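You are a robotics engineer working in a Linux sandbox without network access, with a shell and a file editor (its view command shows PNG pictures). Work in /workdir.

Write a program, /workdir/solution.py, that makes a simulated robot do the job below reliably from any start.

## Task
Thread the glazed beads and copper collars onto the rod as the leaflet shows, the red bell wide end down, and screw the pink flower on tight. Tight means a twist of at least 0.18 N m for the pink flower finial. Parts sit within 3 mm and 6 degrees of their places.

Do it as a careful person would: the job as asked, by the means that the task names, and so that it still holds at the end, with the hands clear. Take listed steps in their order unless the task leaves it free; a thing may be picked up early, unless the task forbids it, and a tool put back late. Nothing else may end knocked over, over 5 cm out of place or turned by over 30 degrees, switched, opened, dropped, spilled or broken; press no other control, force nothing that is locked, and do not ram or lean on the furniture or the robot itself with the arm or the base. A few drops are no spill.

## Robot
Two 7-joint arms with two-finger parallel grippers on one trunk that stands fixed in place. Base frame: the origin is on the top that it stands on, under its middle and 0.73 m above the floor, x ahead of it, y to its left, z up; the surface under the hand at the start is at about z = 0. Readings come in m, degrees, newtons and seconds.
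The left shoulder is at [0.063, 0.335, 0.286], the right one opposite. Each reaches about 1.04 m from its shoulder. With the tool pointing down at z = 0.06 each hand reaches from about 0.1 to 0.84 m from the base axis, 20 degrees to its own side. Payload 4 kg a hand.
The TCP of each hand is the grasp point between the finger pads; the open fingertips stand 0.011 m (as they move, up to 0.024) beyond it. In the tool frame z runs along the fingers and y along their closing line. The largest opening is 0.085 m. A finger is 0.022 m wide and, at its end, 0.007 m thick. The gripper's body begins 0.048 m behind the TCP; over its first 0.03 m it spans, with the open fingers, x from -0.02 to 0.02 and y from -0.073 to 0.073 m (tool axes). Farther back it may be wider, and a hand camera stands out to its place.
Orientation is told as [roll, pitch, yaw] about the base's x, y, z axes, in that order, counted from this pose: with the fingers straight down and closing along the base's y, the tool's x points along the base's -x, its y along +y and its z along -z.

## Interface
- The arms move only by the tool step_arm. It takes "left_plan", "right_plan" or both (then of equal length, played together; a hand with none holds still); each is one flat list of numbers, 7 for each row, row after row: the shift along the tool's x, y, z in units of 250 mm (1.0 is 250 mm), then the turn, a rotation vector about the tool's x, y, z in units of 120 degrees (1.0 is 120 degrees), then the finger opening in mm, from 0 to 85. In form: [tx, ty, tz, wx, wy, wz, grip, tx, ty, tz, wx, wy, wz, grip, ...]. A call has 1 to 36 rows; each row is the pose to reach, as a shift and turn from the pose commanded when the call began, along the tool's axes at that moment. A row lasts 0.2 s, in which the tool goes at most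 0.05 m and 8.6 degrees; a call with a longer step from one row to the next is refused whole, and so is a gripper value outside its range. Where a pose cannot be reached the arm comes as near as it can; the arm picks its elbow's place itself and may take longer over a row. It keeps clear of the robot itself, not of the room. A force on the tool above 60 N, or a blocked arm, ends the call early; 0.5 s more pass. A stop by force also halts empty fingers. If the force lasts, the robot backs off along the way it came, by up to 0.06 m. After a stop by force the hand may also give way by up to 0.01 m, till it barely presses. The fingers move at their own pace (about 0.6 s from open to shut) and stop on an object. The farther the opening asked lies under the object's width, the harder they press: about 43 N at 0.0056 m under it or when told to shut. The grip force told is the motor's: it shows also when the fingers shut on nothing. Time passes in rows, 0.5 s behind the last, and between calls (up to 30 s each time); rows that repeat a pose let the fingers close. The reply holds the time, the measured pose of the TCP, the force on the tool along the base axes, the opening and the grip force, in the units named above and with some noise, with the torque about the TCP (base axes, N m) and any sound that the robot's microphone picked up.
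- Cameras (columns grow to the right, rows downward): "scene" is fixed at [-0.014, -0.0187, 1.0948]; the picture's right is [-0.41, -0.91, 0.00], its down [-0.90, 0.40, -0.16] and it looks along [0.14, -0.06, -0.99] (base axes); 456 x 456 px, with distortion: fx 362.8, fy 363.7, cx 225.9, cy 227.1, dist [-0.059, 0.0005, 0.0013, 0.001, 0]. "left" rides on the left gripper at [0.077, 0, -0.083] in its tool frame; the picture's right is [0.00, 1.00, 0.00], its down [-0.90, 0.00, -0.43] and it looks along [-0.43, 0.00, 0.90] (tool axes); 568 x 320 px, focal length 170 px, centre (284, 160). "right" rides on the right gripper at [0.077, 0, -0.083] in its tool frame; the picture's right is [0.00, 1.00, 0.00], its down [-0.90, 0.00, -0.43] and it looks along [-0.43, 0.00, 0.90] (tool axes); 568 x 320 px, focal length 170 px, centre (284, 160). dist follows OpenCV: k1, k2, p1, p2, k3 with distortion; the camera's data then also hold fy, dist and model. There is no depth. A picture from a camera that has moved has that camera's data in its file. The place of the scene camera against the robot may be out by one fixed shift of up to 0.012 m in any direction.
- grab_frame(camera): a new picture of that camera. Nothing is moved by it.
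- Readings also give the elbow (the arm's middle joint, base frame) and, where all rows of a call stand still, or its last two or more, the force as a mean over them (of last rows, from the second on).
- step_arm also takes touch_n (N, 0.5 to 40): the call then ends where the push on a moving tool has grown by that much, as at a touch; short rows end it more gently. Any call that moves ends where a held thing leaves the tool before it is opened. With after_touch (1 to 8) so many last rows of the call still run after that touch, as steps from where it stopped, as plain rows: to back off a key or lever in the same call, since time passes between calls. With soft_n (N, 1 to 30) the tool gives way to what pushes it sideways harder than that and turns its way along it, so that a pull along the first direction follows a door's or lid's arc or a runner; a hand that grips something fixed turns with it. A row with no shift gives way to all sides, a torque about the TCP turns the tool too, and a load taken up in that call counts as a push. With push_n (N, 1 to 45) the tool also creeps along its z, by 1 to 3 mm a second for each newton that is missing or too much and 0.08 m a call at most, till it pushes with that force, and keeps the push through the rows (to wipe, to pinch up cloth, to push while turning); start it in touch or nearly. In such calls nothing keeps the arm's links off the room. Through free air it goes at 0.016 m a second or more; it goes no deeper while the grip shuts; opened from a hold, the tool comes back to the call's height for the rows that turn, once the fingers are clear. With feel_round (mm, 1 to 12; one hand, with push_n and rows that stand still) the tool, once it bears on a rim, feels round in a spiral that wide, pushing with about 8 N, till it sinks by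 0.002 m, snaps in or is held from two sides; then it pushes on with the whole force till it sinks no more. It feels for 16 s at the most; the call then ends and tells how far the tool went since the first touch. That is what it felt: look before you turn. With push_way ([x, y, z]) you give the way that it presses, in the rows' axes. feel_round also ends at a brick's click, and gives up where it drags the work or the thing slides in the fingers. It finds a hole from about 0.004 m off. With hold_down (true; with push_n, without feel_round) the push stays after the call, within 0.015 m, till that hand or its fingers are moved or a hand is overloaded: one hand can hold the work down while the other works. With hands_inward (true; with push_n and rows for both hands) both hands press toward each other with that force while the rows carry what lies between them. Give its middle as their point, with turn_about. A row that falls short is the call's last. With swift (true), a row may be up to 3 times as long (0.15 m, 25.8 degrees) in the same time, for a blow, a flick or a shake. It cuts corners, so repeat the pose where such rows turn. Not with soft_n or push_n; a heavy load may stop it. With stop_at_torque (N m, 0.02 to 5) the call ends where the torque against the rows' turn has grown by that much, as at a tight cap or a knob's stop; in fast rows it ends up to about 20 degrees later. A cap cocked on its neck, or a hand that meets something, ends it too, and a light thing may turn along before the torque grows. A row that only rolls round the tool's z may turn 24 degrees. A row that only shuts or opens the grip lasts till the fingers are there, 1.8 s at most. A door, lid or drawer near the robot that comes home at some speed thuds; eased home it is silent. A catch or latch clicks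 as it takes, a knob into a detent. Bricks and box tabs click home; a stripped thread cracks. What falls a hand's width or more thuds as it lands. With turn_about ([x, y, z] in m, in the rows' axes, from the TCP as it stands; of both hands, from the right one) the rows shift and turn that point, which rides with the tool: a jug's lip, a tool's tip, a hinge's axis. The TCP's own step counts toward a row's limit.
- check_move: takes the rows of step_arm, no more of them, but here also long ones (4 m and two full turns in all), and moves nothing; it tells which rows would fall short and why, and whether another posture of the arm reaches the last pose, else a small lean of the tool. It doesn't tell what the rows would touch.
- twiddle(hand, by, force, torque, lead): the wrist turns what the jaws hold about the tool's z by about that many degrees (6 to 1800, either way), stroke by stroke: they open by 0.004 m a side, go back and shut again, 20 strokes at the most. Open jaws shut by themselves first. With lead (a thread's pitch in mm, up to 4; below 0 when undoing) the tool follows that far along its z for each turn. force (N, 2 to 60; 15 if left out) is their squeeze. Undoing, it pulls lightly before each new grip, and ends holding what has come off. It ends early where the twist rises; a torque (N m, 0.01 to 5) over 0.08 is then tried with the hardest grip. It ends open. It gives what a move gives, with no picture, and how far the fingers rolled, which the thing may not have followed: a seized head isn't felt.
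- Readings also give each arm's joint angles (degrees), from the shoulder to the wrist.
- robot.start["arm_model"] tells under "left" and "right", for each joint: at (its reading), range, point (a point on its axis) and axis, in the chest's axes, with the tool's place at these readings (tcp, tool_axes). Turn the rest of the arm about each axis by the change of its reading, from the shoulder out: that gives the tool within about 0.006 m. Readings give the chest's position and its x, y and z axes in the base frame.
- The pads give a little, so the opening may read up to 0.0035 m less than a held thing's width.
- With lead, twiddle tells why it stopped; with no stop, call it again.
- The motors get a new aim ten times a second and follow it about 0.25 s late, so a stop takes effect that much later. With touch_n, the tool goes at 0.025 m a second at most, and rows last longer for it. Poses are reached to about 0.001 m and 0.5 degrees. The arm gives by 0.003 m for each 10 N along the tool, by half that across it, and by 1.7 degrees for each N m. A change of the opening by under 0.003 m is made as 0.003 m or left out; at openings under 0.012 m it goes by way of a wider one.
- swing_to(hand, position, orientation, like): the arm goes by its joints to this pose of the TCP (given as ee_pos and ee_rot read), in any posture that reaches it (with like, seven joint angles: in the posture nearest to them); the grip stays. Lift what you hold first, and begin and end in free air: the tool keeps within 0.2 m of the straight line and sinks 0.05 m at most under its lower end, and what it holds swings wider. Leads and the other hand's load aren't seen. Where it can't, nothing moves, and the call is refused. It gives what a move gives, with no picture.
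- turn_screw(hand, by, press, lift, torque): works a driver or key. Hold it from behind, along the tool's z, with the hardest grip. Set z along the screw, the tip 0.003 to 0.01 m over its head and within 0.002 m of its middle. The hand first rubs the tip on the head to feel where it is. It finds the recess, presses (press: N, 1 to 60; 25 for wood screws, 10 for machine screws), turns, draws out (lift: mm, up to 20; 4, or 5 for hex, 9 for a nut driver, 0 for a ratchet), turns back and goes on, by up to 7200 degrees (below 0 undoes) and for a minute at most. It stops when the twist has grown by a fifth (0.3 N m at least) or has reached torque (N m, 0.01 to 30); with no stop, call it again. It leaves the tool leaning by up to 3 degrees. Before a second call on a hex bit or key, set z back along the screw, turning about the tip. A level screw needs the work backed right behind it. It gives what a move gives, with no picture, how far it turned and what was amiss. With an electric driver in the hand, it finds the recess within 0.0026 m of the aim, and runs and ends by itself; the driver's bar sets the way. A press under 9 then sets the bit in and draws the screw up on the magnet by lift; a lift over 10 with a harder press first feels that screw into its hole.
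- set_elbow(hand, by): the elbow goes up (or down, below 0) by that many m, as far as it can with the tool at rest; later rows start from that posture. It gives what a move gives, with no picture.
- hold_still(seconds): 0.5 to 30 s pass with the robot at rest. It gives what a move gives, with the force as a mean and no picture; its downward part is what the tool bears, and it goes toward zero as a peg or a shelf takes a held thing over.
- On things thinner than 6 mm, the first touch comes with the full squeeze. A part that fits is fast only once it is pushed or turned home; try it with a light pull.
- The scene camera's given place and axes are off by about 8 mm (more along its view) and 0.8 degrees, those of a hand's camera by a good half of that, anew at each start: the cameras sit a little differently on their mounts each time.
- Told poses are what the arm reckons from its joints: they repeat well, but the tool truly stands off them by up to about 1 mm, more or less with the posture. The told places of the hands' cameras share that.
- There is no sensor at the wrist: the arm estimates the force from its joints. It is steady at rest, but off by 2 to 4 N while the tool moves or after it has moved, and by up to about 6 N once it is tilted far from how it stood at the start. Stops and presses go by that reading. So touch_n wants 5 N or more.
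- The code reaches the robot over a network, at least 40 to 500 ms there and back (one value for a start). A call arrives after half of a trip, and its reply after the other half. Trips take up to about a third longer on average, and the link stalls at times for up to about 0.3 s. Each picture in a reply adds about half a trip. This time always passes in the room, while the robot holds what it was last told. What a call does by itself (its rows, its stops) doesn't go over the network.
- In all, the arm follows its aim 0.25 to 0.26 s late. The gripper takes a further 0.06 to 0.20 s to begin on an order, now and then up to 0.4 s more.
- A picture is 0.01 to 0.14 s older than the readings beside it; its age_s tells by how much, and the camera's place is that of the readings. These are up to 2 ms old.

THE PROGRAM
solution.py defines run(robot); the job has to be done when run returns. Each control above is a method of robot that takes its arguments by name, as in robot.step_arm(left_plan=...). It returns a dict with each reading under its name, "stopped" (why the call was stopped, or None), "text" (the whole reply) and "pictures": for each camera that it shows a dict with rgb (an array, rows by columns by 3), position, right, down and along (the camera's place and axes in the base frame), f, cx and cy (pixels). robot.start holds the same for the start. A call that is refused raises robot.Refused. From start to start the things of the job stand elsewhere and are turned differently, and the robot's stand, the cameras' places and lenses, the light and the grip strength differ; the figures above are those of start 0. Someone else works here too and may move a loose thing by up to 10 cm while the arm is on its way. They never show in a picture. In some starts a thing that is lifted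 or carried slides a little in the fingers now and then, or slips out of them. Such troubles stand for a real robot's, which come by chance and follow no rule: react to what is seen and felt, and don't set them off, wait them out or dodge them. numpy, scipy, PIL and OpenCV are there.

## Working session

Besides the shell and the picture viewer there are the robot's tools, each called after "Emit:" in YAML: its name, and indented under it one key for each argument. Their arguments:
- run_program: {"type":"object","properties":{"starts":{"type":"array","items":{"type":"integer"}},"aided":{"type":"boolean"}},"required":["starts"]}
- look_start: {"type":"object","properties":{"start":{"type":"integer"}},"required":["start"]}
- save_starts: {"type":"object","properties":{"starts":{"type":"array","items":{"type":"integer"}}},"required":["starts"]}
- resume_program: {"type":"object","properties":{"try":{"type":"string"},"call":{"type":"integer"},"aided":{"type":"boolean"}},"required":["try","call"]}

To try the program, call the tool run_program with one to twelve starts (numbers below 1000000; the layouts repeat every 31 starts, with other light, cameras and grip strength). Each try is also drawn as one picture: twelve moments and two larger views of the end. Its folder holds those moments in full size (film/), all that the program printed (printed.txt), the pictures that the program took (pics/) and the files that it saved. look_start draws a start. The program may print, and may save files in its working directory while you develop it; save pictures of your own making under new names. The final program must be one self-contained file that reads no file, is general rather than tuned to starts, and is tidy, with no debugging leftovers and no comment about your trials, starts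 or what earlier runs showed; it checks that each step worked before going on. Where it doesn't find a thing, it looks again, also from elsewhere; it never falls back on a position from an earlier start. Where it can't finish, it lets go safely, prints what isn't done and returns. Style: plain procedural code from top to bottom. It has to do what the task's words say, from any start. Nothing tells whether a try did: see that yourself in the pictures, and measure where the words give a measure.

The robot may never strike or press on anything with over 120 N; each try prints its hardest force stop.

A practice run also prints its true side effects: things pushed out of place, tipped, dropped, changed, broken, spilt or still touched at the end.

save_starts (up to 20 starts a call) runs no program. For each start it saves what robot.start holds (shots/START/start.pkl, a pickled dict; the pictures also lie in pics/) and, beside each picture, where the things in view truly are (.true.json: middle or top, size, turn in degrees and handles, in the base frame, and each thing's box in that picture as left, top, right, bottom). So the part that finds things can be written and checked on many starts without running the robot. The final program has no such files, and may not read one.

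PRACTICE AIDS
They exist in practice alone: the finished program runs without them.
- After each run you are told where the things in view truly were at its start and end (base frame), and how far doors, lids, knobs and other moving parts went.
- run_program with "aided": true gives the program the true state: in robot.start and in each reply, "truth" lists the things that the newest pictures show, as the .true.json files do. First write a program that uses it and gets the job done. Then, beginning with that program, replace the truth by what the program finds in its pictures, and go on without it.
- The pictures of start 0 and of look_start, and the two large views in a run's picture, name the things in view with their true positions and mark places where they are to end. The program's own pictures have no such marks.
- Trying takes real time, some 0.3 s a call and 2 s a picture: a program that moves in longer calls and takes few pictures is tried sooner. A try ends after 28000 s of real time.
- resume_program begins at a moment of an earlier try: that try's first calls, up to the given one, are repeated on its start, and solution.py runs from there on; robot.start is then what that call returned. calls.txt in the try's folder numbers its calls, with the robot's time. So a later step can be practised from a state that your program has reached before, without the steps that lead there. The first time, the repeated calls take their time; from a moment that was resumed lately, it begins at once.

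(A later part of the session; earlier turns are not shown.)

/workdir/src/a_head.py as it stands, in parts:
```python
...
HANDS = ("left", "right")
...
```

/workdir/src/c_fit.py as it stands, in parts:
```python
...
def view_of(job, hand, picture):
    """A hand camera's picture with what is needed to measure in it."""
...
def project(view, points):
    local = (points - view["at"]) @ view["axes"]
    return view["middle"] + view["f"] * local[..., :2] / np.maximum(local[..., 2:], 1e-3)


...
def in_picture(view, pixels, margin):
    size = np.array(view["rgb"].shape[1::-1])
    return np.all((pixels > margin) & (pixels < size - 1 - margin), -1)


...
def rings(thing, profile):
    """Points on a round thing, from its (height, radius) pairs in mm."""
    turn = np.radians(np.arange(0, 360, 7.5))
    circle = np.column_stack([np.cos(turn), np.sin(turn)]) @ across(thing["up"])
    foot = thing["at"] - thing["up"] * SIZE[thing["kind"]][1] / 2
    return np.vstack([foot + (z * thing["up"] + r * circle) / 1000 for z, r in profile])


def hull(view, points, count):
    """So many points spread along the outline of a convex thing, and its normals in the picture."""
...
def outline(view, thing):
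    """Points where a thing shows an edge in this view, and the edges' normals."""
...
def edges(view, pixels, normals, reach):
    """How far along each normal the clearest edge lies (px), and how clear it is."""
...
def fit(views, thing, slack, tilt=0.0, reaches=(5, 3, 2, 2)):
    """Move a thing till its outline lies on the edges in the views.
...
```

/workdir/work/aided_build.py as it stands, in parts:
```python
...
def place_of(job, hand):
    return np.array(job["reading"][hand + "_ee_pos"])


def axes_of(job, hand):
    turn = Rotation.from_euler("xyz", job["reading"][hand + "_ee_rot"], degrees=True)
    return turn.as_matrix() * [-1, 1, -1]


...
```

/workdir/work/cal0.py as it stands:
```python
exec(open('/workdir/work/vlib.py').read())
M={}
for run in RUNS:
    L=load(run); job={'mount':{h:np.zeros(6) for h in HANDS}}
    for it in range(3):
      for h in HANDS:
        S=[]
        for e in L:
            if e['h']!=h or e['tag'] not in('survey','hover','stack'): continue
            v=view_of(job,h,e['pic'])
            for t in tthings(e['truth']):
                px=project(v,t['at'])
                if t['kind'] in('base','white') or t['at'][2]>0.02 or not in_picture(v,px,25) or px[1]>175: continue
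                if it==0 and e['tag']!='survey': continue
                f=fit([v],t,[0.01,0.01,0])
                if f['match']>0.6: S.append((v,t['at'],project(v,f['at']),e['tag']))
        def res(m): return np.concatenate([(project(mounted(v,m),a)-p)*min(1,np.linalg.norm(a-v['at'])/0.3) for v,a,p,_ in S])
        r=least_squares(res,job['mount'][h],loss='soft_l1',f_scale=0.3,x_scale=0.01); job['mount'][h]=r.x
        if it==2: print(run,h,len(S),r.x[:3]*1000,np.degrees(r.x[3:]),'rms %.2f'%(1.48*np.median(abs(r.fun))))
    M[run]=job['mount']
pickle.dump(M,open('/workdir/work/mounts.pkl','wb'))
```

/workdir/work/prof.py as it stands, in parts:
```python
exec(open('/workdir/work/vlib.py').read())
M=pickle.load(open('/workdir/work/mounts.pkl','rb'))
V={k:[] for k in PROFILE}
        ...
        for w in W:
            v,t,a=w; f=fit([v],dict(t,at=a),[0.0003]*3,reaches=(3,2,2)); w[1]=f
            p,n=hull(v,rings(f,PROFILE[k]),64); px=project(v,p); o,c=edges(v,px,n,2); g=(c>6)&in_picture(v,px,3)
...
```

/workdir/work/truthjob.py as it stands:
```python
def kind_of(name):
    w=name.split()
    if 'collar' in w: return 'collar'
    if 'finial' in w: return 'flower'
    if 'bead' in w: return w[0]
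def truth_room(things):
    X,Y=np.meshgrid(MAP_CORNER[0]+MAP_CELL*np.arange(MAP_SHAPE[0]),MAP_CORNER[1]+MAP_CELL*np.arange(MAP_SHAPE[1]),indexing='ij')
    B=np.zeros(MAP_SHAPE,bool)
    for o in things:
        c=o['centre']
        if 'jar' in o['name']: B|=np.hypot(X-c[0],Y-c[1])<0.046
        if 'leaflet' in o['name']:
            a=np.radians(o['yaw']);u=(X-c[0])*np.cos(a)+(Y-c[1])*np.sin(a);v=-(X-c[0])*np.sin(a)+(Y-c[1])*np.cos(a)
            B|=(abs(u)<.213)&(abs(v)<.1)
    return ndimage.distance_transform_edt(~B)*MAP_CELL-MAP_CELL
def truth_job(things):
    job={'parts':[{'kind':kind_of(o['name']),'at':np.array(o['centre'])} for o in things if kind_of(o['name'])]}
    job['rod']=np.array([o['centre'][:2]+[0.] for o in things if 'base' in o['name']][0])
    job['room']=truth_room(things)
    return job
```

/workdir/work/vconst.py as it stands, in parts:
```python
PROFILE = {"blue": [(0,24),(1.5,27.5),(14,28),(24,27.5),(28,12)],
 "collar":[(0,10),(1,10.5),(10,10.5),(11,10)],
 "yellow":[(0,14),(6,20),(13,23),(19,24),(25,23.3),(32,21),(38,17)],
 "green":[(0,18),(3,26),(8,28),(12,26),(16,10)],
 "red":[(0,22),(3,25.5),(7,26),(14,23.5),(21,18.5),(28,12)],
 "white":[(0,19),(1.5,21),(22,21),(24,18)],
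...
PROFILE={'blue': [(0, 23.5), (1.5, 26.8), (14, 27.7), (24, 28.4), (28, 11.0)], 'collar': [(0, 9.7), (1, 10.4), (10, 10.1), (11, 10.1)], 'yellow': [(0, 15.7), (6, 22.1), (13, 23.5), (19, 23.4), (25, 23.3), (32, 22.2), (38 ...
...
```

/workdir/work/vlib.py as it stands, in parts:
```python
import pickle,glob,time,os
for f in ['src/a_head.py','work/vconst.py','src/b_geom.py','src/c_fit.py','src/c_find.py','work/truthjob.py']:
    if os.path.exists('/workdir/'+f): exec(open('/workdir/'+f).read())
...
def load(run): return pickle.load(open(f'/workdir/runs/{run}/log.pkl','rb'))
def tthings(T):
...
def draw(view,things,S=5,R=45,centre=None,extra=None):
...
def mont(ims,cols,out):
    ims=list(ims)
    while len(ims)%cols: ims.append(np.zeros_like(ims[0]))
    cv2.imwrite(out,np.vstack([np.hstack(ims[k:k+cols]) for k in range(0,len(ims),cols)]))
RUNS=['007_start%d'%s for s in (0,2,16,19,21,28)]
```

```bash
cd /workdir; cat > work/see.py <<'E'
import sys
exec(open('/workdir/work/vlib.py').read())
M=pickle.load(open('/workdir/work/mounts.pkl','rb'))
run,tag=sys.argv[1:3]
L=load(run); job={'mount':M[run]}; ims=[]
for e in L:
    if e['tag']!=tag: continue
    v=view_of(job,e['h'],e['pic'])
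    c=[t for t in tthings(e['truth']) if t['kind']==e['kind']]
    t=min(c,key=lambda t:np.linalg.norm(t['at']-e['read'][e['h']+'_ee_pos']))
    f=fit([v],t,[0.003]*3)
    im=draw(v,[f],extra='%s %s %.2f'%(e['kind'],(f['at']-t['at'])*1000,f['match']),R=42)
    p,n=outline(v,f); px=project(v,p); o,cl=edges(v,px,n,2); c0=project(v,f['at'])
    for q in (px+o[:,None]*n-c0+42)*5: cv2.circle(im,(int(q[0]*8),int(q[1]*8)),8,(0,0,255),-1,cv2.LINE_AA,3)
    ims.append(im)
mont(ims[:12],4,'/workdir/work/a.png')
E
python work/see.py 007_start19 hover
```

```text
(no output)
```

View /workdir/work/a.png

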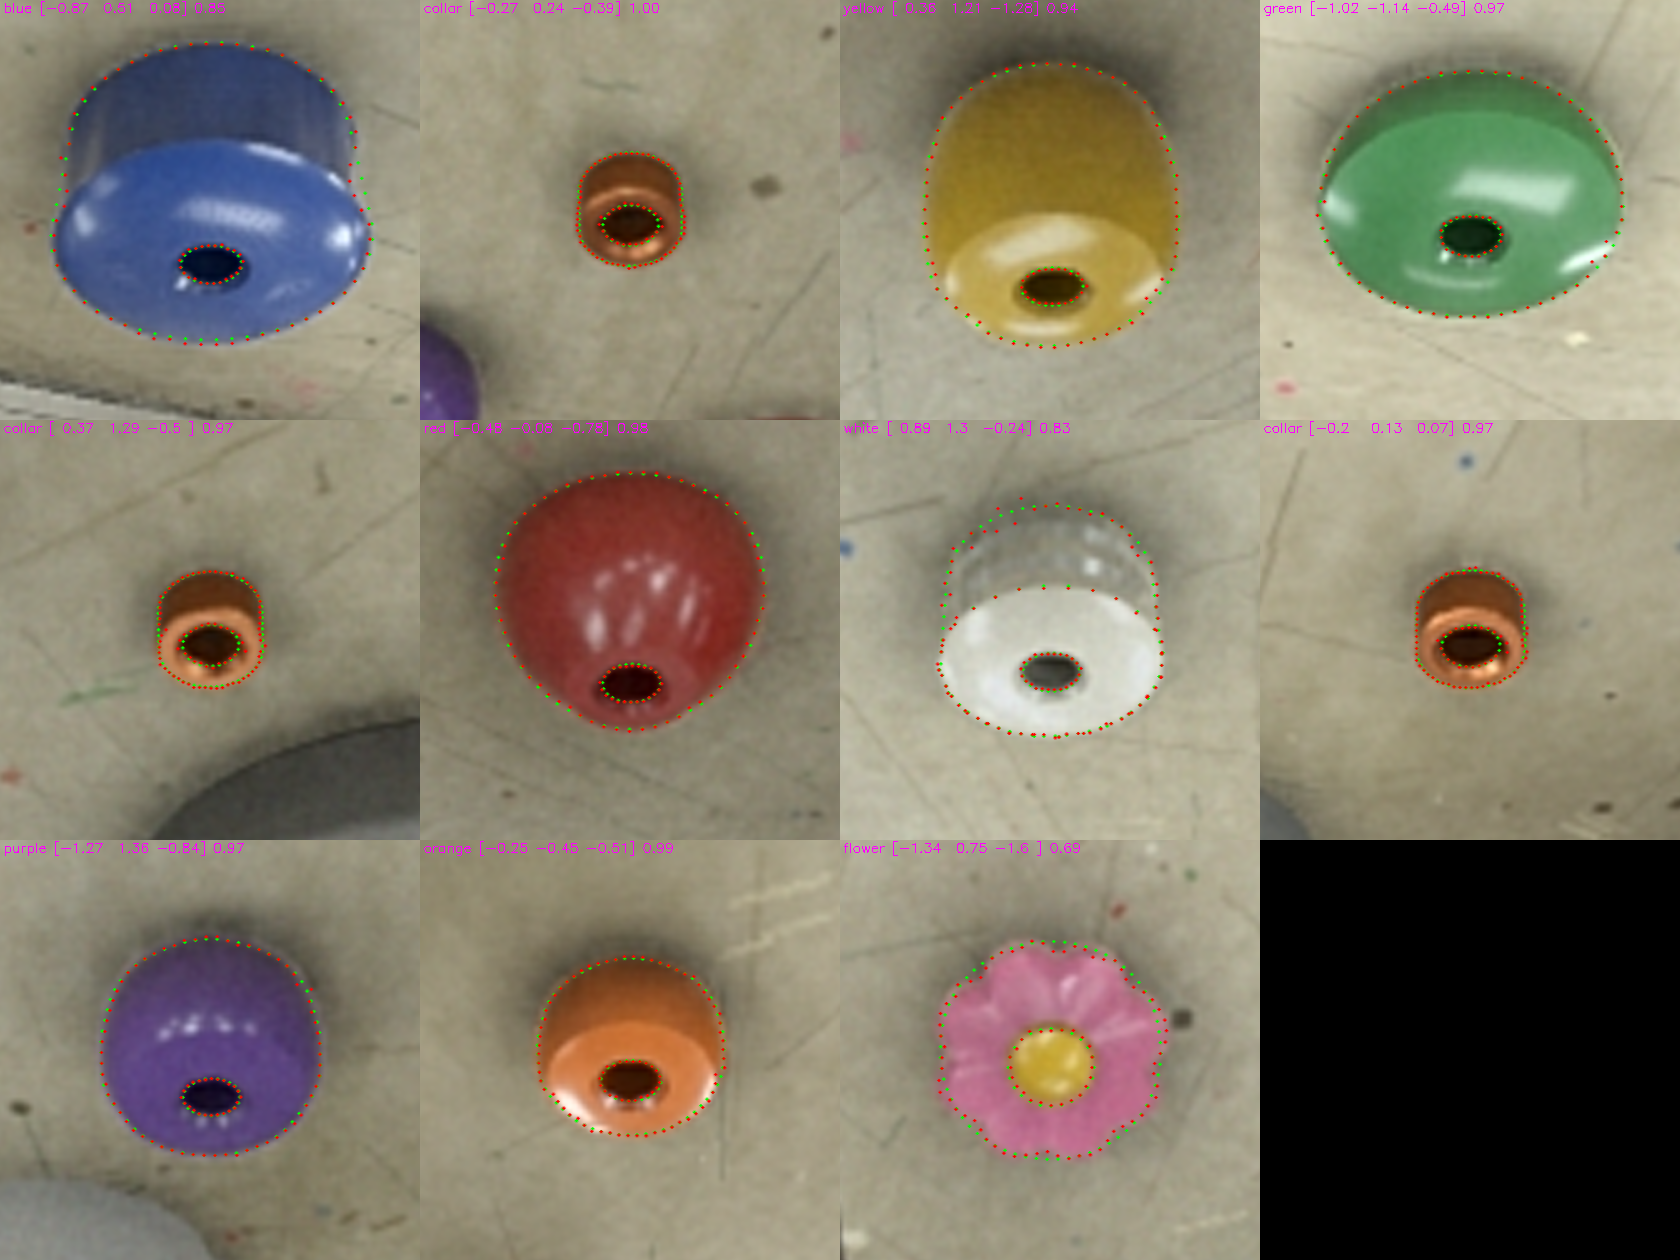

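```bash
cd /workdir; sed -i 's/\[0.0003\]\*3,reaches=(3,2,2)/[0.001]*3,reaches=(4,3,2,2)/' work/prof.py; echo 'PROFILE["base"]=[(0,90),(30,90),(32,88)]' >> work/vconst.py; python work/cal0.py >/dev/null; python work/prof.py >/dev/null;  python work/cal0.py; python work/prof.py; python work/see.py 007_start2 shut
```

```text
007_start0 left 28 [ -4.8    6.83 -11.36] [0.2  0.12 0.23] rms 0.27
007_start0 right 60 [-1.93 -0.14 -2.38] [-0.23 -0.01  0.2 ] rms 0.21
007_start2 left 54 [ 4.09  2.38 -4.79] [ 0.18 -0.39 -0.21] rms 0.47
007_start2 right 44 [-4.6  -3.48 -6.91] [ 0.12  0.03 -0.05] rms 0.45
007_start16 left 49 [-1.26 -2.54 -0.85] [-0.14  0.14  0.16] rms 0.33
007_start16 right 32 [-3.91 -0.79  5.52] [ 0.02 -0.22  0.12] rms 0.16
007_start19 left 42 [-4.63 -3.42 -0.6 ] [ 0.39 -0.33 -0.35] rms 0.18
007_start19 right 54 [-2.61  1.2  -6.94] [0.05 0.35 0.45] rms 0.24
007_start21 left 56 [  0.31 -10.58  -0.6 ] [ 0.03 -0.48  0.34] rms 0.35
007_start21 right 40 [ 1.14  2.51 -4.63] [0.28 0.14 0.02] rms 0.19
007_start28 left 40 [ 3.95  6.15 -1.78] [-0.19  0.   -0.32] rms 0.18
007_start28 right 56 [ 3.78  3.44 -1.15] [ 0.1   0.26 -0.57] rms 0.28
blue 24 [(0, 23.5), (1.5, 27.2), (14, 25.6), (24, 27.8), (28, 0.2)] [(26.0, 5.4)] rms 0.59 match 0.69
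collar 50 [(0, 9.7), (1, 10.4), (10, 10.1), (11, 10.1)] [(9.7, 5.5)] rms 0.25 match 0.90
yellow 27 [(0, 15.4), (6, 21.9), (13, 23.5), (19, 23.6), (25, 23.2), (32, 22.1), (38, 17.7)] [(37.4, 5.5)] rms 0.50 match 0.74
green 26 [(0, 18.0), (3, 27.0), (8, 27.9), (12, 27.7), (16, 8.8)] [(14.2, 5.5)] rms 0.51 match 0.70
red 27 [(0, 22.9), (3, 26.0), (7, 26.0), (14, 23.9), (21, 19.7), (28, 12.5)] [(27.2, 5.3)] rms 0.38 match 0.90
white 27 [(0, 17.6), (1.5, 20.7), (22, 20.9), (24, 17.3)] [(22.7, 5.4), (22.0, 21.1)] rms 0.43 match 0.77
purple 35 [(0, 15.5), (6, 20.4), (13, 21.5), (20, 21.0), (26, 17.4)] [(25.1, 5.4)] rms 0.45 match 0.80
orange 39 [(0, 14.1), (4, 17.0), (9, 17.7), (14, 17.2), (18, 14.6)] [(16.7, 5.6)] rms 0.39 match 0.89
flower 29 [(0, 9.8), (5, 18.7), (11, 25.3), (18, 23.7), (22, 23.0), (26, 5.0)] [(22.6, 9.0)] rms 1.10 match 0.61
base 60 [(0, 89.4), (30, 84.5), (32, 78.2)] [(30.8, 5.8)] rms 0.71 match 0.49
```

View /workdir/work/a.png

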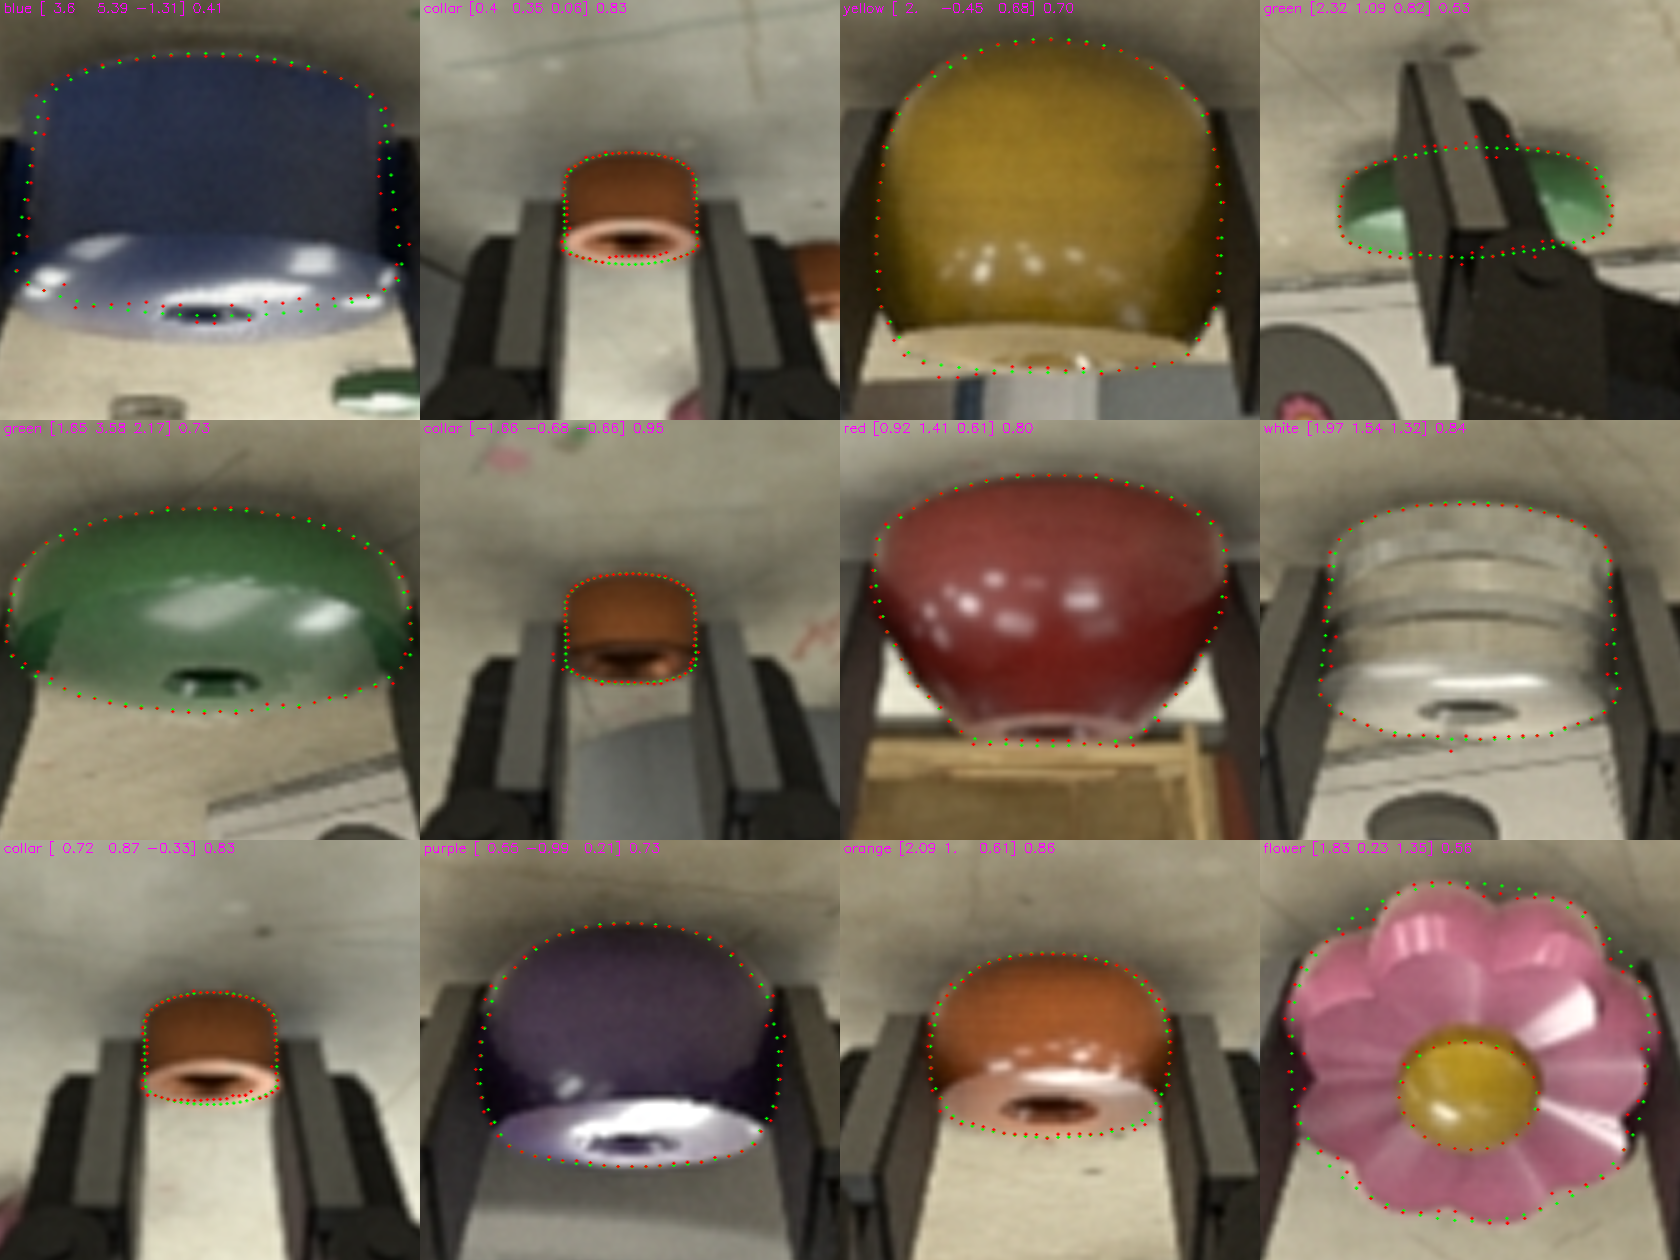

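```bash
cd /workdir; echo 'PROFILE["blue"]=[(0,23.5),(1.5,27.2),(24,27.8),(28,9)]; PROFILE["base"]=[(0,90),(30,90),(32,88)]' >> work/vconst.py; cat > work/cal2.py <<'E'
import sys
exec(open('/workdir/work/vlib.py').read())
M=pickle.load(open('/workdir/work/mounts.pkl','rb'))
for run in sys.argv[1:]:
    L=load(run); job={'mount':M[run]}
    for i,e in enumerate(L):
        if e['tag'] not in('survey','hover'): continue
        v=view_of(job,e['h'],e['pic']); S=[]
        for t in tthings(e['truth']):
            px=project(v,t['at'])
            if t['kind'] in('base',) or t['at'][2]>0.02 or not in_picture(v,px,15) or px[1]>175: continue
            f=fit([v],t,[0.01,0.01,0])
            if f['match']>0.6: S.append(project(v,f['at'])-px)
        if S: print(i,e['h'],e['tag'],e['pic']['age_s'],len(S),np.mean(S,0),np.std(S,0))
E
python work/cal2.py 007_start2 007_start28
```

```text
0 left survey 0.108 9 [0.2  0.64] [0.22 0.21]
1 left survey 0.128 7 [-0.6  0. ] [0.26 0.31]
2 left survey 0.118 8 [ 0.17 -0.39] [0.39 0.16]
3 left survey 0.13 7 [ 0.36 -0.22] [0.26 0.21]
4 left survey 0.132 4 [ 0.36 -0.27] [0.08 0.21]
5 right survey 0.117 4 [-0.94  0.3 ] [0.25 0.19]
6 right survey 0.128 6 [0.5  0.56] [0.16 0.32]
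7 right survey 0.118 8 [-0.37 -0.21] [0.32 0.21]
8 right survey 0.13 10 [ 0.15 -0.3 ] [0.21 0.21]
10 left hover 0.103 3 [-0.19  0.41] [0.24 0.43]
16 right hover 0.129 3 [-0.03  0.54] [0.77 0.73]
22 left hover 0.129 2 [ 0.67 -1.53] [1.33 0.4 ]
28 left hover 0.125 2 [3.57 0.07] [1.5  0.26]
32 left hover 0.118 1 [ 1.08 -0.8 ] [0. 0.]
38 right hover 0.108 3 [-0.03 -1.02] [1.15 1.21]
44 right hover 0.103 1 [-1.35 -0.05] [0. 0.]
50 left hover 0.117 1 [ 2.42 -0.43] [0. 0.]
56 right hover 0.128 1 [-0.31  0.27] [0. 0.]
62 left hover 0.127 1 [-0.79  0.04] [0. 0.]
68 left hover 0.117 2 [ 1.06 -0.12] [0.95 0.27]
74 left hover 0.128 1 [-0.31 -0.85] [0. 0.]
0 left survey 0.081 6 [ 0.14 -0.01] [0.12 0.12]
1 left survey 0.093 7 [-0.02  0.13] [0.09 0.19]
2 left survey 0.078 8 [-0.08 -0.05] [0.19 0.11]
3 left survey 0.089 9 [-0.04 -0.  ] [0.14 0.16]
5 right survey 0.088 7 [-0.26  0.17] [0.18 0.12]
6 right survey 0.094 5 [0.42 0.18] [0.17 0.13]
7 right survey 0.088 8 [ 0.24 -0.22] [0.24 0.13]
8 right survey 0.096 10 [-0.13 -0.11] [0.26 0.22]
10 right hover 0.095 3 [0.43 0.92] [0.19 0.46]
16 left hover 0.102 2 [0.29 0.03] [0.35 0.  ]
22 right hover 0.081 2 [0.22 0.58] [0.12 0.32]
28 right hover 0.083 1 [-0.8   0.69] [0. 0.]
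34 right hover 0.087 2 [0.35 0.12] [0.01 0.5 ]
38 left hover 0.075 2 [ 0.07 -0.33] [0.18 0.02]
44 right hover 0.082 1 [-0.43 -0.18] [0. 0.]
50 right hover 0.1 1 [0.02 1.27] [0. 0.]
56 left hover 0.099 4 [-0.21  0.1 ] [0.61 0.24]
62 left hover 0.089 1 [-0.21 -0.07] [0. 0.]
68 right hover 0.081 2 [-0.25  0.27] [0.81 0.06]
74 right hover 0.104 1 [0.01 0.07] [0. 0.]
```

```bash
cd /workdir; cat > work/q.py <<'E'
exec(open('/workdir/work/vlib.py').read())
M=pickle.load(open('/workdir/work/mounts.pkl','rb'))
for run in RUNS[1:3]:
  L=load(run); job={'mount':M[run]}
  for i,e in enumerate(L):
    if e['tag'] not in('hover',): continue
    h=e['h']; v=view_of(job,h,e['pic']); job['reading']=e['read']; A=axes_of(job,h); P=place_of(job,h)
    c=[t for t in tthings(e['truth']) if t['kind']==e['kind']]
    t=min(c,key=lambda t:np.linalg.norm(t['at']-P))
    f=fit([v],t,[0.01,0.01,0],reaches=(8,5,3,2,2))
    print(i,h,e['kind'],A.T@(f['at']-t['at'])*1000,'%.2f'%f['match'],A.T@(v['told_at']-P)*1000,np.degrees(Rotation.from_matrix(A.T@v['told_axes']).as_euler('xyz')),np.int32(e['read'][h+'_joint angles']))
E
python work/q.py
```

```text
Traceback (most recent call last):
  File "/workdir/work/q.py", line 7, in <module>
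    h=e['h']; v=view_of(job,h,e['pic']); job['reading']=e['read']; A=axes_of(job,h); P=place_of(job,h)
                                                                     ^^^^^^^
NameError: name 'axes_of' is not defined
```

```bash
cd /workdir; sed -i "s#'src/c_find.py',#'src/c_find.py','src/d_motion.py',#" work/vlib.py; python work/q.py
```

```text
10 left blue [-1.09 -0.51  0.77] 0.62 [ 75.89   0.07 -82.29] [-25.38   0.02  90.05] [60 46 -1 89 33 68 39]
16 right collar [-0.01 -0.91  0.01] 1.00 [ 76.83  -0.99 -82.26] [-25.42   0.07  89.94] [100  38   7 105  56  33  67]
22 left yellow [ 2.09  1.87 -1.47] 1.00 [ 77.94   0.03 -83.13] [-25.39   0.14  90.  ] [ 54  42  -3  97 -39  56 -49]
28 left green [-0.35  1.97  0.25] 0.93 [ 77.41   0.69 -83.13] [-25.46   0.07  89.89] [-25  34  -5 119 -54  40 -43]
32 left green [ 0.86  1.06 -0.61] 1.00 [ 77.68   0.17 -82.94] [-25.41  -0.04  89.9 ] [-11  45   0  90 -36  63 -46]
38 right collar [ 0.03 -0.83 -0.02] 0.98 [ 76.75   1.08 -83.04] [-25.48  -0.    90.  ] [ 60  54 -28  78   0  78 -43]
44 right red [ 0.06 -1.27 -0.04] 0.92 [ 77.58  -0.08 -83.26] [-25.46   0.1   90.01] [ 67  38 -14 111 -58  25 -65]
50 left white [ 0.48  2.32 -0.35] 0.85 [ 77.2    0.56 -83.09] [-25.4    0.03  89.96] [-20  50  -2  80 -37  62 -59]
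56 right collar [-0.5  -0.36  0.35] 0.91 [ 76.72  -1.   -82.79] [-25.43   0.07  89.92] [108  37  23 113  60  10  78]
62 left purple [-0.04 -0.76  0.02] 0.94 [ 76.11  -0.36 -83.08] [-25.31   0.02  89.97] [ 84  39   0 105  20  66  21]
68 left orange [ 0.39  1.95 -0.27] 0.94 [ 77.01   0.74 -83.09] [-25.45   0.09  89.96] [-35  40   0 102 -37  59 -39]
74 left flower [ 1.09 -0.35 -0.  ] 0.64 [ 77.51  -0.17 -83.07] [-25.39   0.12  90.02] [ 42  21  55 139 -34  32  41]
10 left blue [-0.08  0.47  0.05] 0.79 [ 77.95  -0.1  -83.39] [-25.58  -0.03  90.  ] [-17  34  -6 118 -52  41 -43]
16 left collar [ 0.35 -0.76 -0.25] 0.98 [ 77.31  -1.26 -82.33] [-25.43   0.01  89.98] [ 48  42  -3  97 -41  53 -52]
22 left yellow [ 0.18 -0.69 -0.12] 0.89 [ 76.72  -0.91 -82.5 ] [-25.34   0.1   90.02] [ 62  45  -2  89 -23  72 -31]
28 left green [ 0.23  0.85 -0.16] 0.96 [ 78.     0.09 -83.3 ] [-25.54  -0.02  89.94] [-21  36 -14 115 -64  24 -59]
34 left collar [ 0.1  -0.52 -0.07] 0.99 [ 76.87  -1.24 -82.97] [-25.4    0.04  89.97] [ 58  46  -3  88 -38  58 -56]
38 left collar [ 0.08 -0.6  -0.06] 1.00 [ 77.62  -1.17 -82.19] [-25.43   0.    89.99] [ 59  46  -2  88 -39  58 -56]
44 left red [ 0.15 -0.46 -0.1 ] 0.90 [ 76.79  -1.14 -82.45] [-25.46   0.08  90.04] [ 46  37  -3 109 -33  57 -34]
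50 left white [ 0.08 -0.21 -0.06] 0.95 [ 77.47  -0.88 -83.77] [-25.41   0.06  89.98] [-27  32  -1 124 -28  54 -20]
56 right collar [ 0.55 -0.15 -0.39] 0.98 [ 77.37   0.21 -82.97] [-25.46   0.05  90.02] [ 76  46  -2  88 -25  72 -34]
62 right purple [-0.39  0.07  0.27] 0.98 [ 76.98   0.63 -82.96] [-25.49   0.    89.93] [ 75  35  -1 114  34  57  28]
68 left orange [ 0.67  0.31 -0.48] 0.95 [ 78.24  -0.84 -83.2 ] [-25.45  -0.02  89.87] [-36  48  -1  83 -37  64 -53]
74 left flower [-0.78 -1.66  0.  ] 0.59 [ 75.99  -0.98 -82.13] [-25.6    0.12  89.99] [-4 37  1 94 -1 47  6]
```

```bash
cd /workdir; sed -i "s/('hover',)/('shut',)/; s/f=fit(\[v\],t,\[0.01,0.01,0\],reaches=(8,5,3,2,2))/f=fit([v],t,[0.002,0.002,0.002],reaches=(5,3,2,2))/; s/RUNS\[1:3\]/RUNS[1:2]/" work/q.py; python work/q.py
```

```text
11 left blue [-2.68 -0.03  0.86] 0.42 [ 76.48  -0.46 -82.35] [-25.43   0.04  89.99] [61 54  0 90 34 60 35]
17 right collar [-0.37  0.08  0.11] 0.84 [ 76.68  -0.57 -82.74] [-25.45   0.04  89.97] [101  48   8 106  69  27  49]
23 left yellow [ 0.91  1.1  -1.38] 0.71 [ 77.94   0.17 -83.26] [-25.57   0.03  89.96] [ 54  51  -3  98 -43  48 -42]
29 left green [-0.25  2.48 -0.8 ] 0.54 [ 77.11   0.98 -82.92] [-25.49  -0.04  90.  ] [-28  46 -10 120 -63  30 -28]
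33 left green [ 0.85  0.46 -1.94] 0.68 [ 77.73   0.35 -83.23] [-25.55   0.04  89.94] [-12  53  -2  91 -38  55 -41]
39 right collar [-0.79 -0.58  1.18] 0.95 [ 77.26   0.77 -82.93] [-25.58   0.04  90.01] [ 60  61 -27  79   2  70 -42]
45 right red [-0.49 -1.65 -0.41] 0.80 [ 77.41  -0.09 -83.26] [-25.47   0.02  90.  ] [ 60  50 -25 111 -67  13 -49]
51 left white [ 0.09  2.15 -1.54] 0.82 [ 77.44   0.77 -83.03] [-25.53  -0.04  89.92] [-20  57  -3  81 -39  55 -54]
57 right collar [-0.59  0.05  0.69] 0.83 [ 77.11  -0.69 -82.7 ] [-25.42   0.03  89.94] [ 89  48   1 106  98  19  47]
63 left purple [ 0.31 -0.96 -0.42] 0.73 [ 76.5   -0.09 -82.25] [-25.44   0.06  90.02] [ 86  48   2 107  21  56  18]
69 left orange [-0.01  2.12 -0.56] 0.84 [ 77.37   0.8  -82.86] [-25.47   0.02  89.95] [-36  49  -2 103 -40  50 -33]
75 left flower [ 1.26 -0.16 -0.73] 0.50 [ 77.5   -0.08 -82.9 ] [-25.49  -0.02  90.  ] [ 17  33  25 143 -66  14  69]
```

```bash
cd /workdir; cat >> work/vlib.py <<'E'
def load(run):
    L=pickle.load(open(f'/workdir/runs/{run}/log.pkl','rb'))
    for e in L:
        j={'reading':e['read']}; e['pic']['position0']=e['pic']['position']
        e['pic']['position']=place_of(j,e['h'])+axes_of(j,e['h'])@[0.077,0,-0.083]
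    return L
E
python work/cal0.py; python work/cal0.py > /dev/null; python work/q.py
```

```text
007_start0 left 28 [ -5.78   6.25 -10.92] [0.13 0.14 0.3 ] rms 0.25
007_start0 right 60 [-1.76  0.07 -2.39] [-0.21 -0.06  0.2 ] rms 0.23
007_start2 left 53 [ 3.82  2.61 -3.98] [ 0.23 -0.4  -0.11] rms 0.30
007_start2 right 44 [-5.28 -3.45 -6.79] [0.12 0.07 0.01] rms 0.45
007_start16 left 49 [-2.04 -2.97 -0.8 ] [-0.18  0.14  0.22] rms 0.32
007_start16 right 32 [-3.56 -1.04  5.53] [-0.02 -0.28  0.17] rms 0.19
007_start19 left 41 [-5.21 -3.46 -0.18] [ 0.4  -0.34 -0.26] rms 0.22
007_start19 right 54 [-3.16  1.42 -6.65] [0.06 0.38 0.48] rms 0.19
007_start21 left 56 [  0.26 -10.4    0.34] [ 0.07 -0.49  0.31] rms 0.47
007_start21 right 39 [ 0.93  2.33 -4.37] [0.27 0.14 0.04] rms 0.21
007_start28 left 41 [ 3.29  5.41 -2.41] [-0.29  0.05 -0.3 ] rms 0.22
007_start28 right 56 [ 4.06  3.22 -1.19] [ 0.07  0.19 -0.54] rms 0.21
11 left blue [-2.68 -1.72  1.06] 0.48 [ 77.   0. -83.] [-25.43   0.04  89.99] [61 54  0 90 34 60 35]
17 right collar [-0.24  0.03  0.09] 0.84 [ 77.   0. -83.] [-25.45   0.04  89.97] [101  48   8 106  69  27  49]
23 left yellow [-0.28  0.61 -0.7 ] 0.71 [ 77.  -0. -83.] [-25.57   0.03  89.96] [ 54  51  -3  98 -43  48 -42]
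29 left green [-0.58  1.11 -0.52] 0.55 [ 77.  -0. -83.] [-25.49  -0.04  90.  ] [-28  46 -10 120 -63  30 -28]
33 left green [ 0.47  0.27 -2.63] 0.70 [ 77.  -0. -83.] [-25.55   0.04  89.94] [-12  53  -2  91 -38  55 -41]
39 right collar [-1.07 -1.93  1.08] 0.95 [ 77.   0. -83.] [-25.58   0.04  90.01] [ 60  61 -27  79   2  70 -42]
45 right red [-0.92 -2.21 -0.13] 0.80 [ 77.  -0. -83.] [-25.47   0.02  90.  ] [ 60  50 -25 111 -67  13 -49]
51 left white [-0.68  1.11 -1.02] 0.84 [ 77.  -0. -83.] [-25.53  -0.04  89.92] [-20  57  -3  81 -39  55 -54]
57 right collar [-0.78  0.08  0.5 ] 0.83 [ 77.   0. -83.] [-25.42   0.03  89.94] [ 89  48   1 106  98  19  47]
63 left purple [ 0.26 -1.1  -0.35] 0.73 [ 77.   0. -83.] [-25.44   0.06  90.02] [ 86  48   2 107  21  56  18]
69 left orange [-0.42  1.15 -0.9 ] 0.87 [ 77.   0. -83.] [-25.47   0.02  89.95] [-36  49  -2 103 -40  50 -33]
75 left flower [ 0.79 -0.44 -0.66] 0.55 [ 77.  -0. -83.] [-25.49  -0.02  90.  ] [ 17  33  25 143 -66  14  69]
```

```bash
cd /workdir; ls shots/3 shots/3/pics; cat > work/col.py <<'E'
exec(open('/workdir/work/vlib.py').read())
import json
allt=pickle.load(open('/workdir/work/allt.pkl','rb'))
job={'mount':{h:np.zeros(6) for h in HANDS}}
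def items():
    for s in range(33):
        st=pickle.load(open(f'/workdir/shots/{s}/start.pkl','rb'))
        for h in HANDS:
            T=json.load(open(glob.glob(f'/workdir/shots/{s}/pics/*{h}.true.json')[0]))
            if isinstance(T,dict): T=T.get('things',T.get('truth'))
            yield s,h,st['pictures'][h],T
    for run in RUNS:
        for e in load(run):
            if e['tag'] in('survey','hover'): yield run,e['h'],e['pic'],e['truth']
D={k:[] for k in PROFILE}; TB=[]
for s,h,pic,T in items():
    v=view_of(job,h,pic)
    for t in tthings(T):
        px=project(v,t['at'])
        if t['at'][2]>0.02 or not in_picture(v,px,15) or px[1]>175: continue
        f=fit([v],t,[0.01,0.01,0],reaches=(8,5,3,2))
        if f['match']<0.6: continue
        p,n=hull(v,rings(f,PROFILE[t['kind']]),40); p=project(v,p)
        m=np.zeros(v['rgb'].shape[:2],np.uint8); cv2.fillConvexPoly(m,np.int32(np.rint(p)),1)
        ring=(cv2.dilate(m,np.ones((19,19)))>0)&(cv2.dilate(m,np.ones((11,11)))==0); tab=np.median(v['rgb'][ring],0)
        m=cv2.erode(m,np.ones((3,3)))>0
        if m.sum()<3: continue
        D[t['kind']].append((s,v['rgb'][m],tab)); TB.append(tab)
pickle.dump(D,open('/workdir/work/col.pkl','wb'))
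TB=np.array(TB); print('table',np.percentile(TB.mean(1),[1,10,50,90,99]),np.percentile(TB[:,0]/TB[:,1],[1,10,50,90,99]),np.percentile(TB[:,2]/TB[:,1],[1,10,50,90,99]))
for k,W in D.items():
    for name,wb in (('raw',0),('wb',1)):
        H=[];S=[];V=[]
        for s,px,tab in W:
            q=px/tab*tab.mean()*np.array([1.06,1.04,0.9]) if wb else px
            hsv=cv2.cvtColor(np.float32(q[None]/255),cv2.COLOR_RGB2HSV)[0]
            hh=(hsv[:,0]+(20 if k not in('flower',) else 0))%360-(20 if k not in('flower',) else 0)
            H.append(np.percentile(hh,[15,50,85])); S.append(np.percentile(hsv[:,1],[15,50,85])); V.append(np.percentile(px.mean(1)/tab.mean(),[15,50,85]))
        H,S,V=map(np.array,(H,S,V))
        f=lambda A:np.array([np.percentile(A[:,0],3),np.percentile(A[:,1],3),np.median(A[:,1]),np.percentile(A[:,1],97),np.percentile(A[:,2],97)])
        print(k,name,len(W),'H',f(H).round(),'S',f(S),'V',f(V))
E
python work/col.py
```

```text
shots/3:
pics
start.pkl

shots/3/pics:
000_left.json
000_left.png
000_left.true.json
000_right.json
000_right.png
000_right.true.json
000_scene.json
000_scene.png
000_scene.true.json
table [115.67 137.17 160.5  188.08 207.63] [0.93 1.   1.04 1.07 1.1 ] [0.8  0.83 0.86 0.9  0.94]
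blue raw 67 H [220. 221. 223. 225. 229.] S [0.21 0.37 0.48 0.56 0.63] V [0.35 0.61 0.7  0.79 1.01]
blue wb 67 H [219. 222. 223. 224. 225.] S [0.23 0.37 0.48 0.56 0.62] V [0.35 0.61 0.7  0.79 1.01]
collar raw 210 H [20. 23. 24. 28. 31.] S [0.32 0.43 0.56 0.74 1.  ] V [0.15 0.34 0.47 0.73 0.98]
collar wb 210 H [20. 24. 25. 28. 32.] S [0.33 0.45 0.55 0.73 1.  ] V [0.15 0.34 0.47 0.73 0.98]
yellow raw 71 H [42. 43. 45. 51. 52.] S [0.38 0.62 0.7  0.74 0.79] V [0.56 0.76 0.96 1.07 1.22]
yellow wb 71 H [44. 46. 47. 49. 50.] S [0.35 0.61 0.68 0.72 0.76] V [0.56 0.76 0.96 1.07 1.22]
green raw 65 H [111. 121. 129. 140. 149.] S [0.14 0.23 0.39 0.45 0.49] V [0.37 0.58 0.61 0.75 0.99]
green wb 65 H [115. 126. 129. 131. 136.] S [0.15 0.24 0.39 0.44 0.49] V [0.37 0.58 0.61 0.75 0.99]
red raw 77 H [-2.  3.  6.  7. 12.] S [0.27 0.5  0.64 0.69 0.71] V [0.41 0.51 0.59 0.67 0.97]
red wb 77 H [ 0.  4.  6.  7. 12.] S [0.24 0.49 0.61 0.66 0.69] V [0.41 0.51 0.59 0.67 0.97]
white raw 57 H [ 35.  43.  60. 137. 156.] S [0.02 0.03 0.07 0.14 0.19] V [0.66 0.95 1.28 1.45 1.51]
white wb 57 H [ 51.  57.  67.  86. 159.] S [0.02 0.04 0.07 0.1  0.16] V [0.66 0.95 1.28 1.45 1.51]
purple raw 62 H [246. 251. 264. 272. 283.] S [0.18 0.31 0.41 0.48 0.51] V [0.4  0.56 0.67 0.73 1.  ]
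purple wb 62 H [252. 259. 261. 266. 274.] S [0.19 0.3  0.42 0.46 0.49] V [0.4  0.56 0.67 0.73 1.  ]
orange raw 74 H [18. 21. 23. 25. 26.] S [0.27 0.48 0.65 0.72 0.79] V [0.4  0.62 0.78 0.88 1.08]
orange wb 74 H [20. 22. 24. 25. 26.] S [0.31 0.5  0.65 0.7  0.78] V [0.4  0.62 0.78 0.88 1.08]
flower raw 72 H [ 24. 325. 340. 346. 352.] S [0.23 0.29 0.36 0.41 0.47] V [0.52 0.82 0.96 1.05 1.2 ]
flower wb 72 H [ 19. 335. 339. 344. 352.] S [0.22 0.31 0.35 0.39 0.45] V [0.52 0.82 0.96 1.05 1.2 ]
base raw 51 H [ 34.  40.  60. 180. 193.] S [0.02 0.03 0.06 0.13 0.18] V [0.54 0.77 0.82 0.88 0.92]
base wb 51 H [ 56.  71.  93. 139. 159.] S [0.02 0.03 0.04 0.06 0.1 ] V [0.54 0.77 0.82 0.88 0.92]
```

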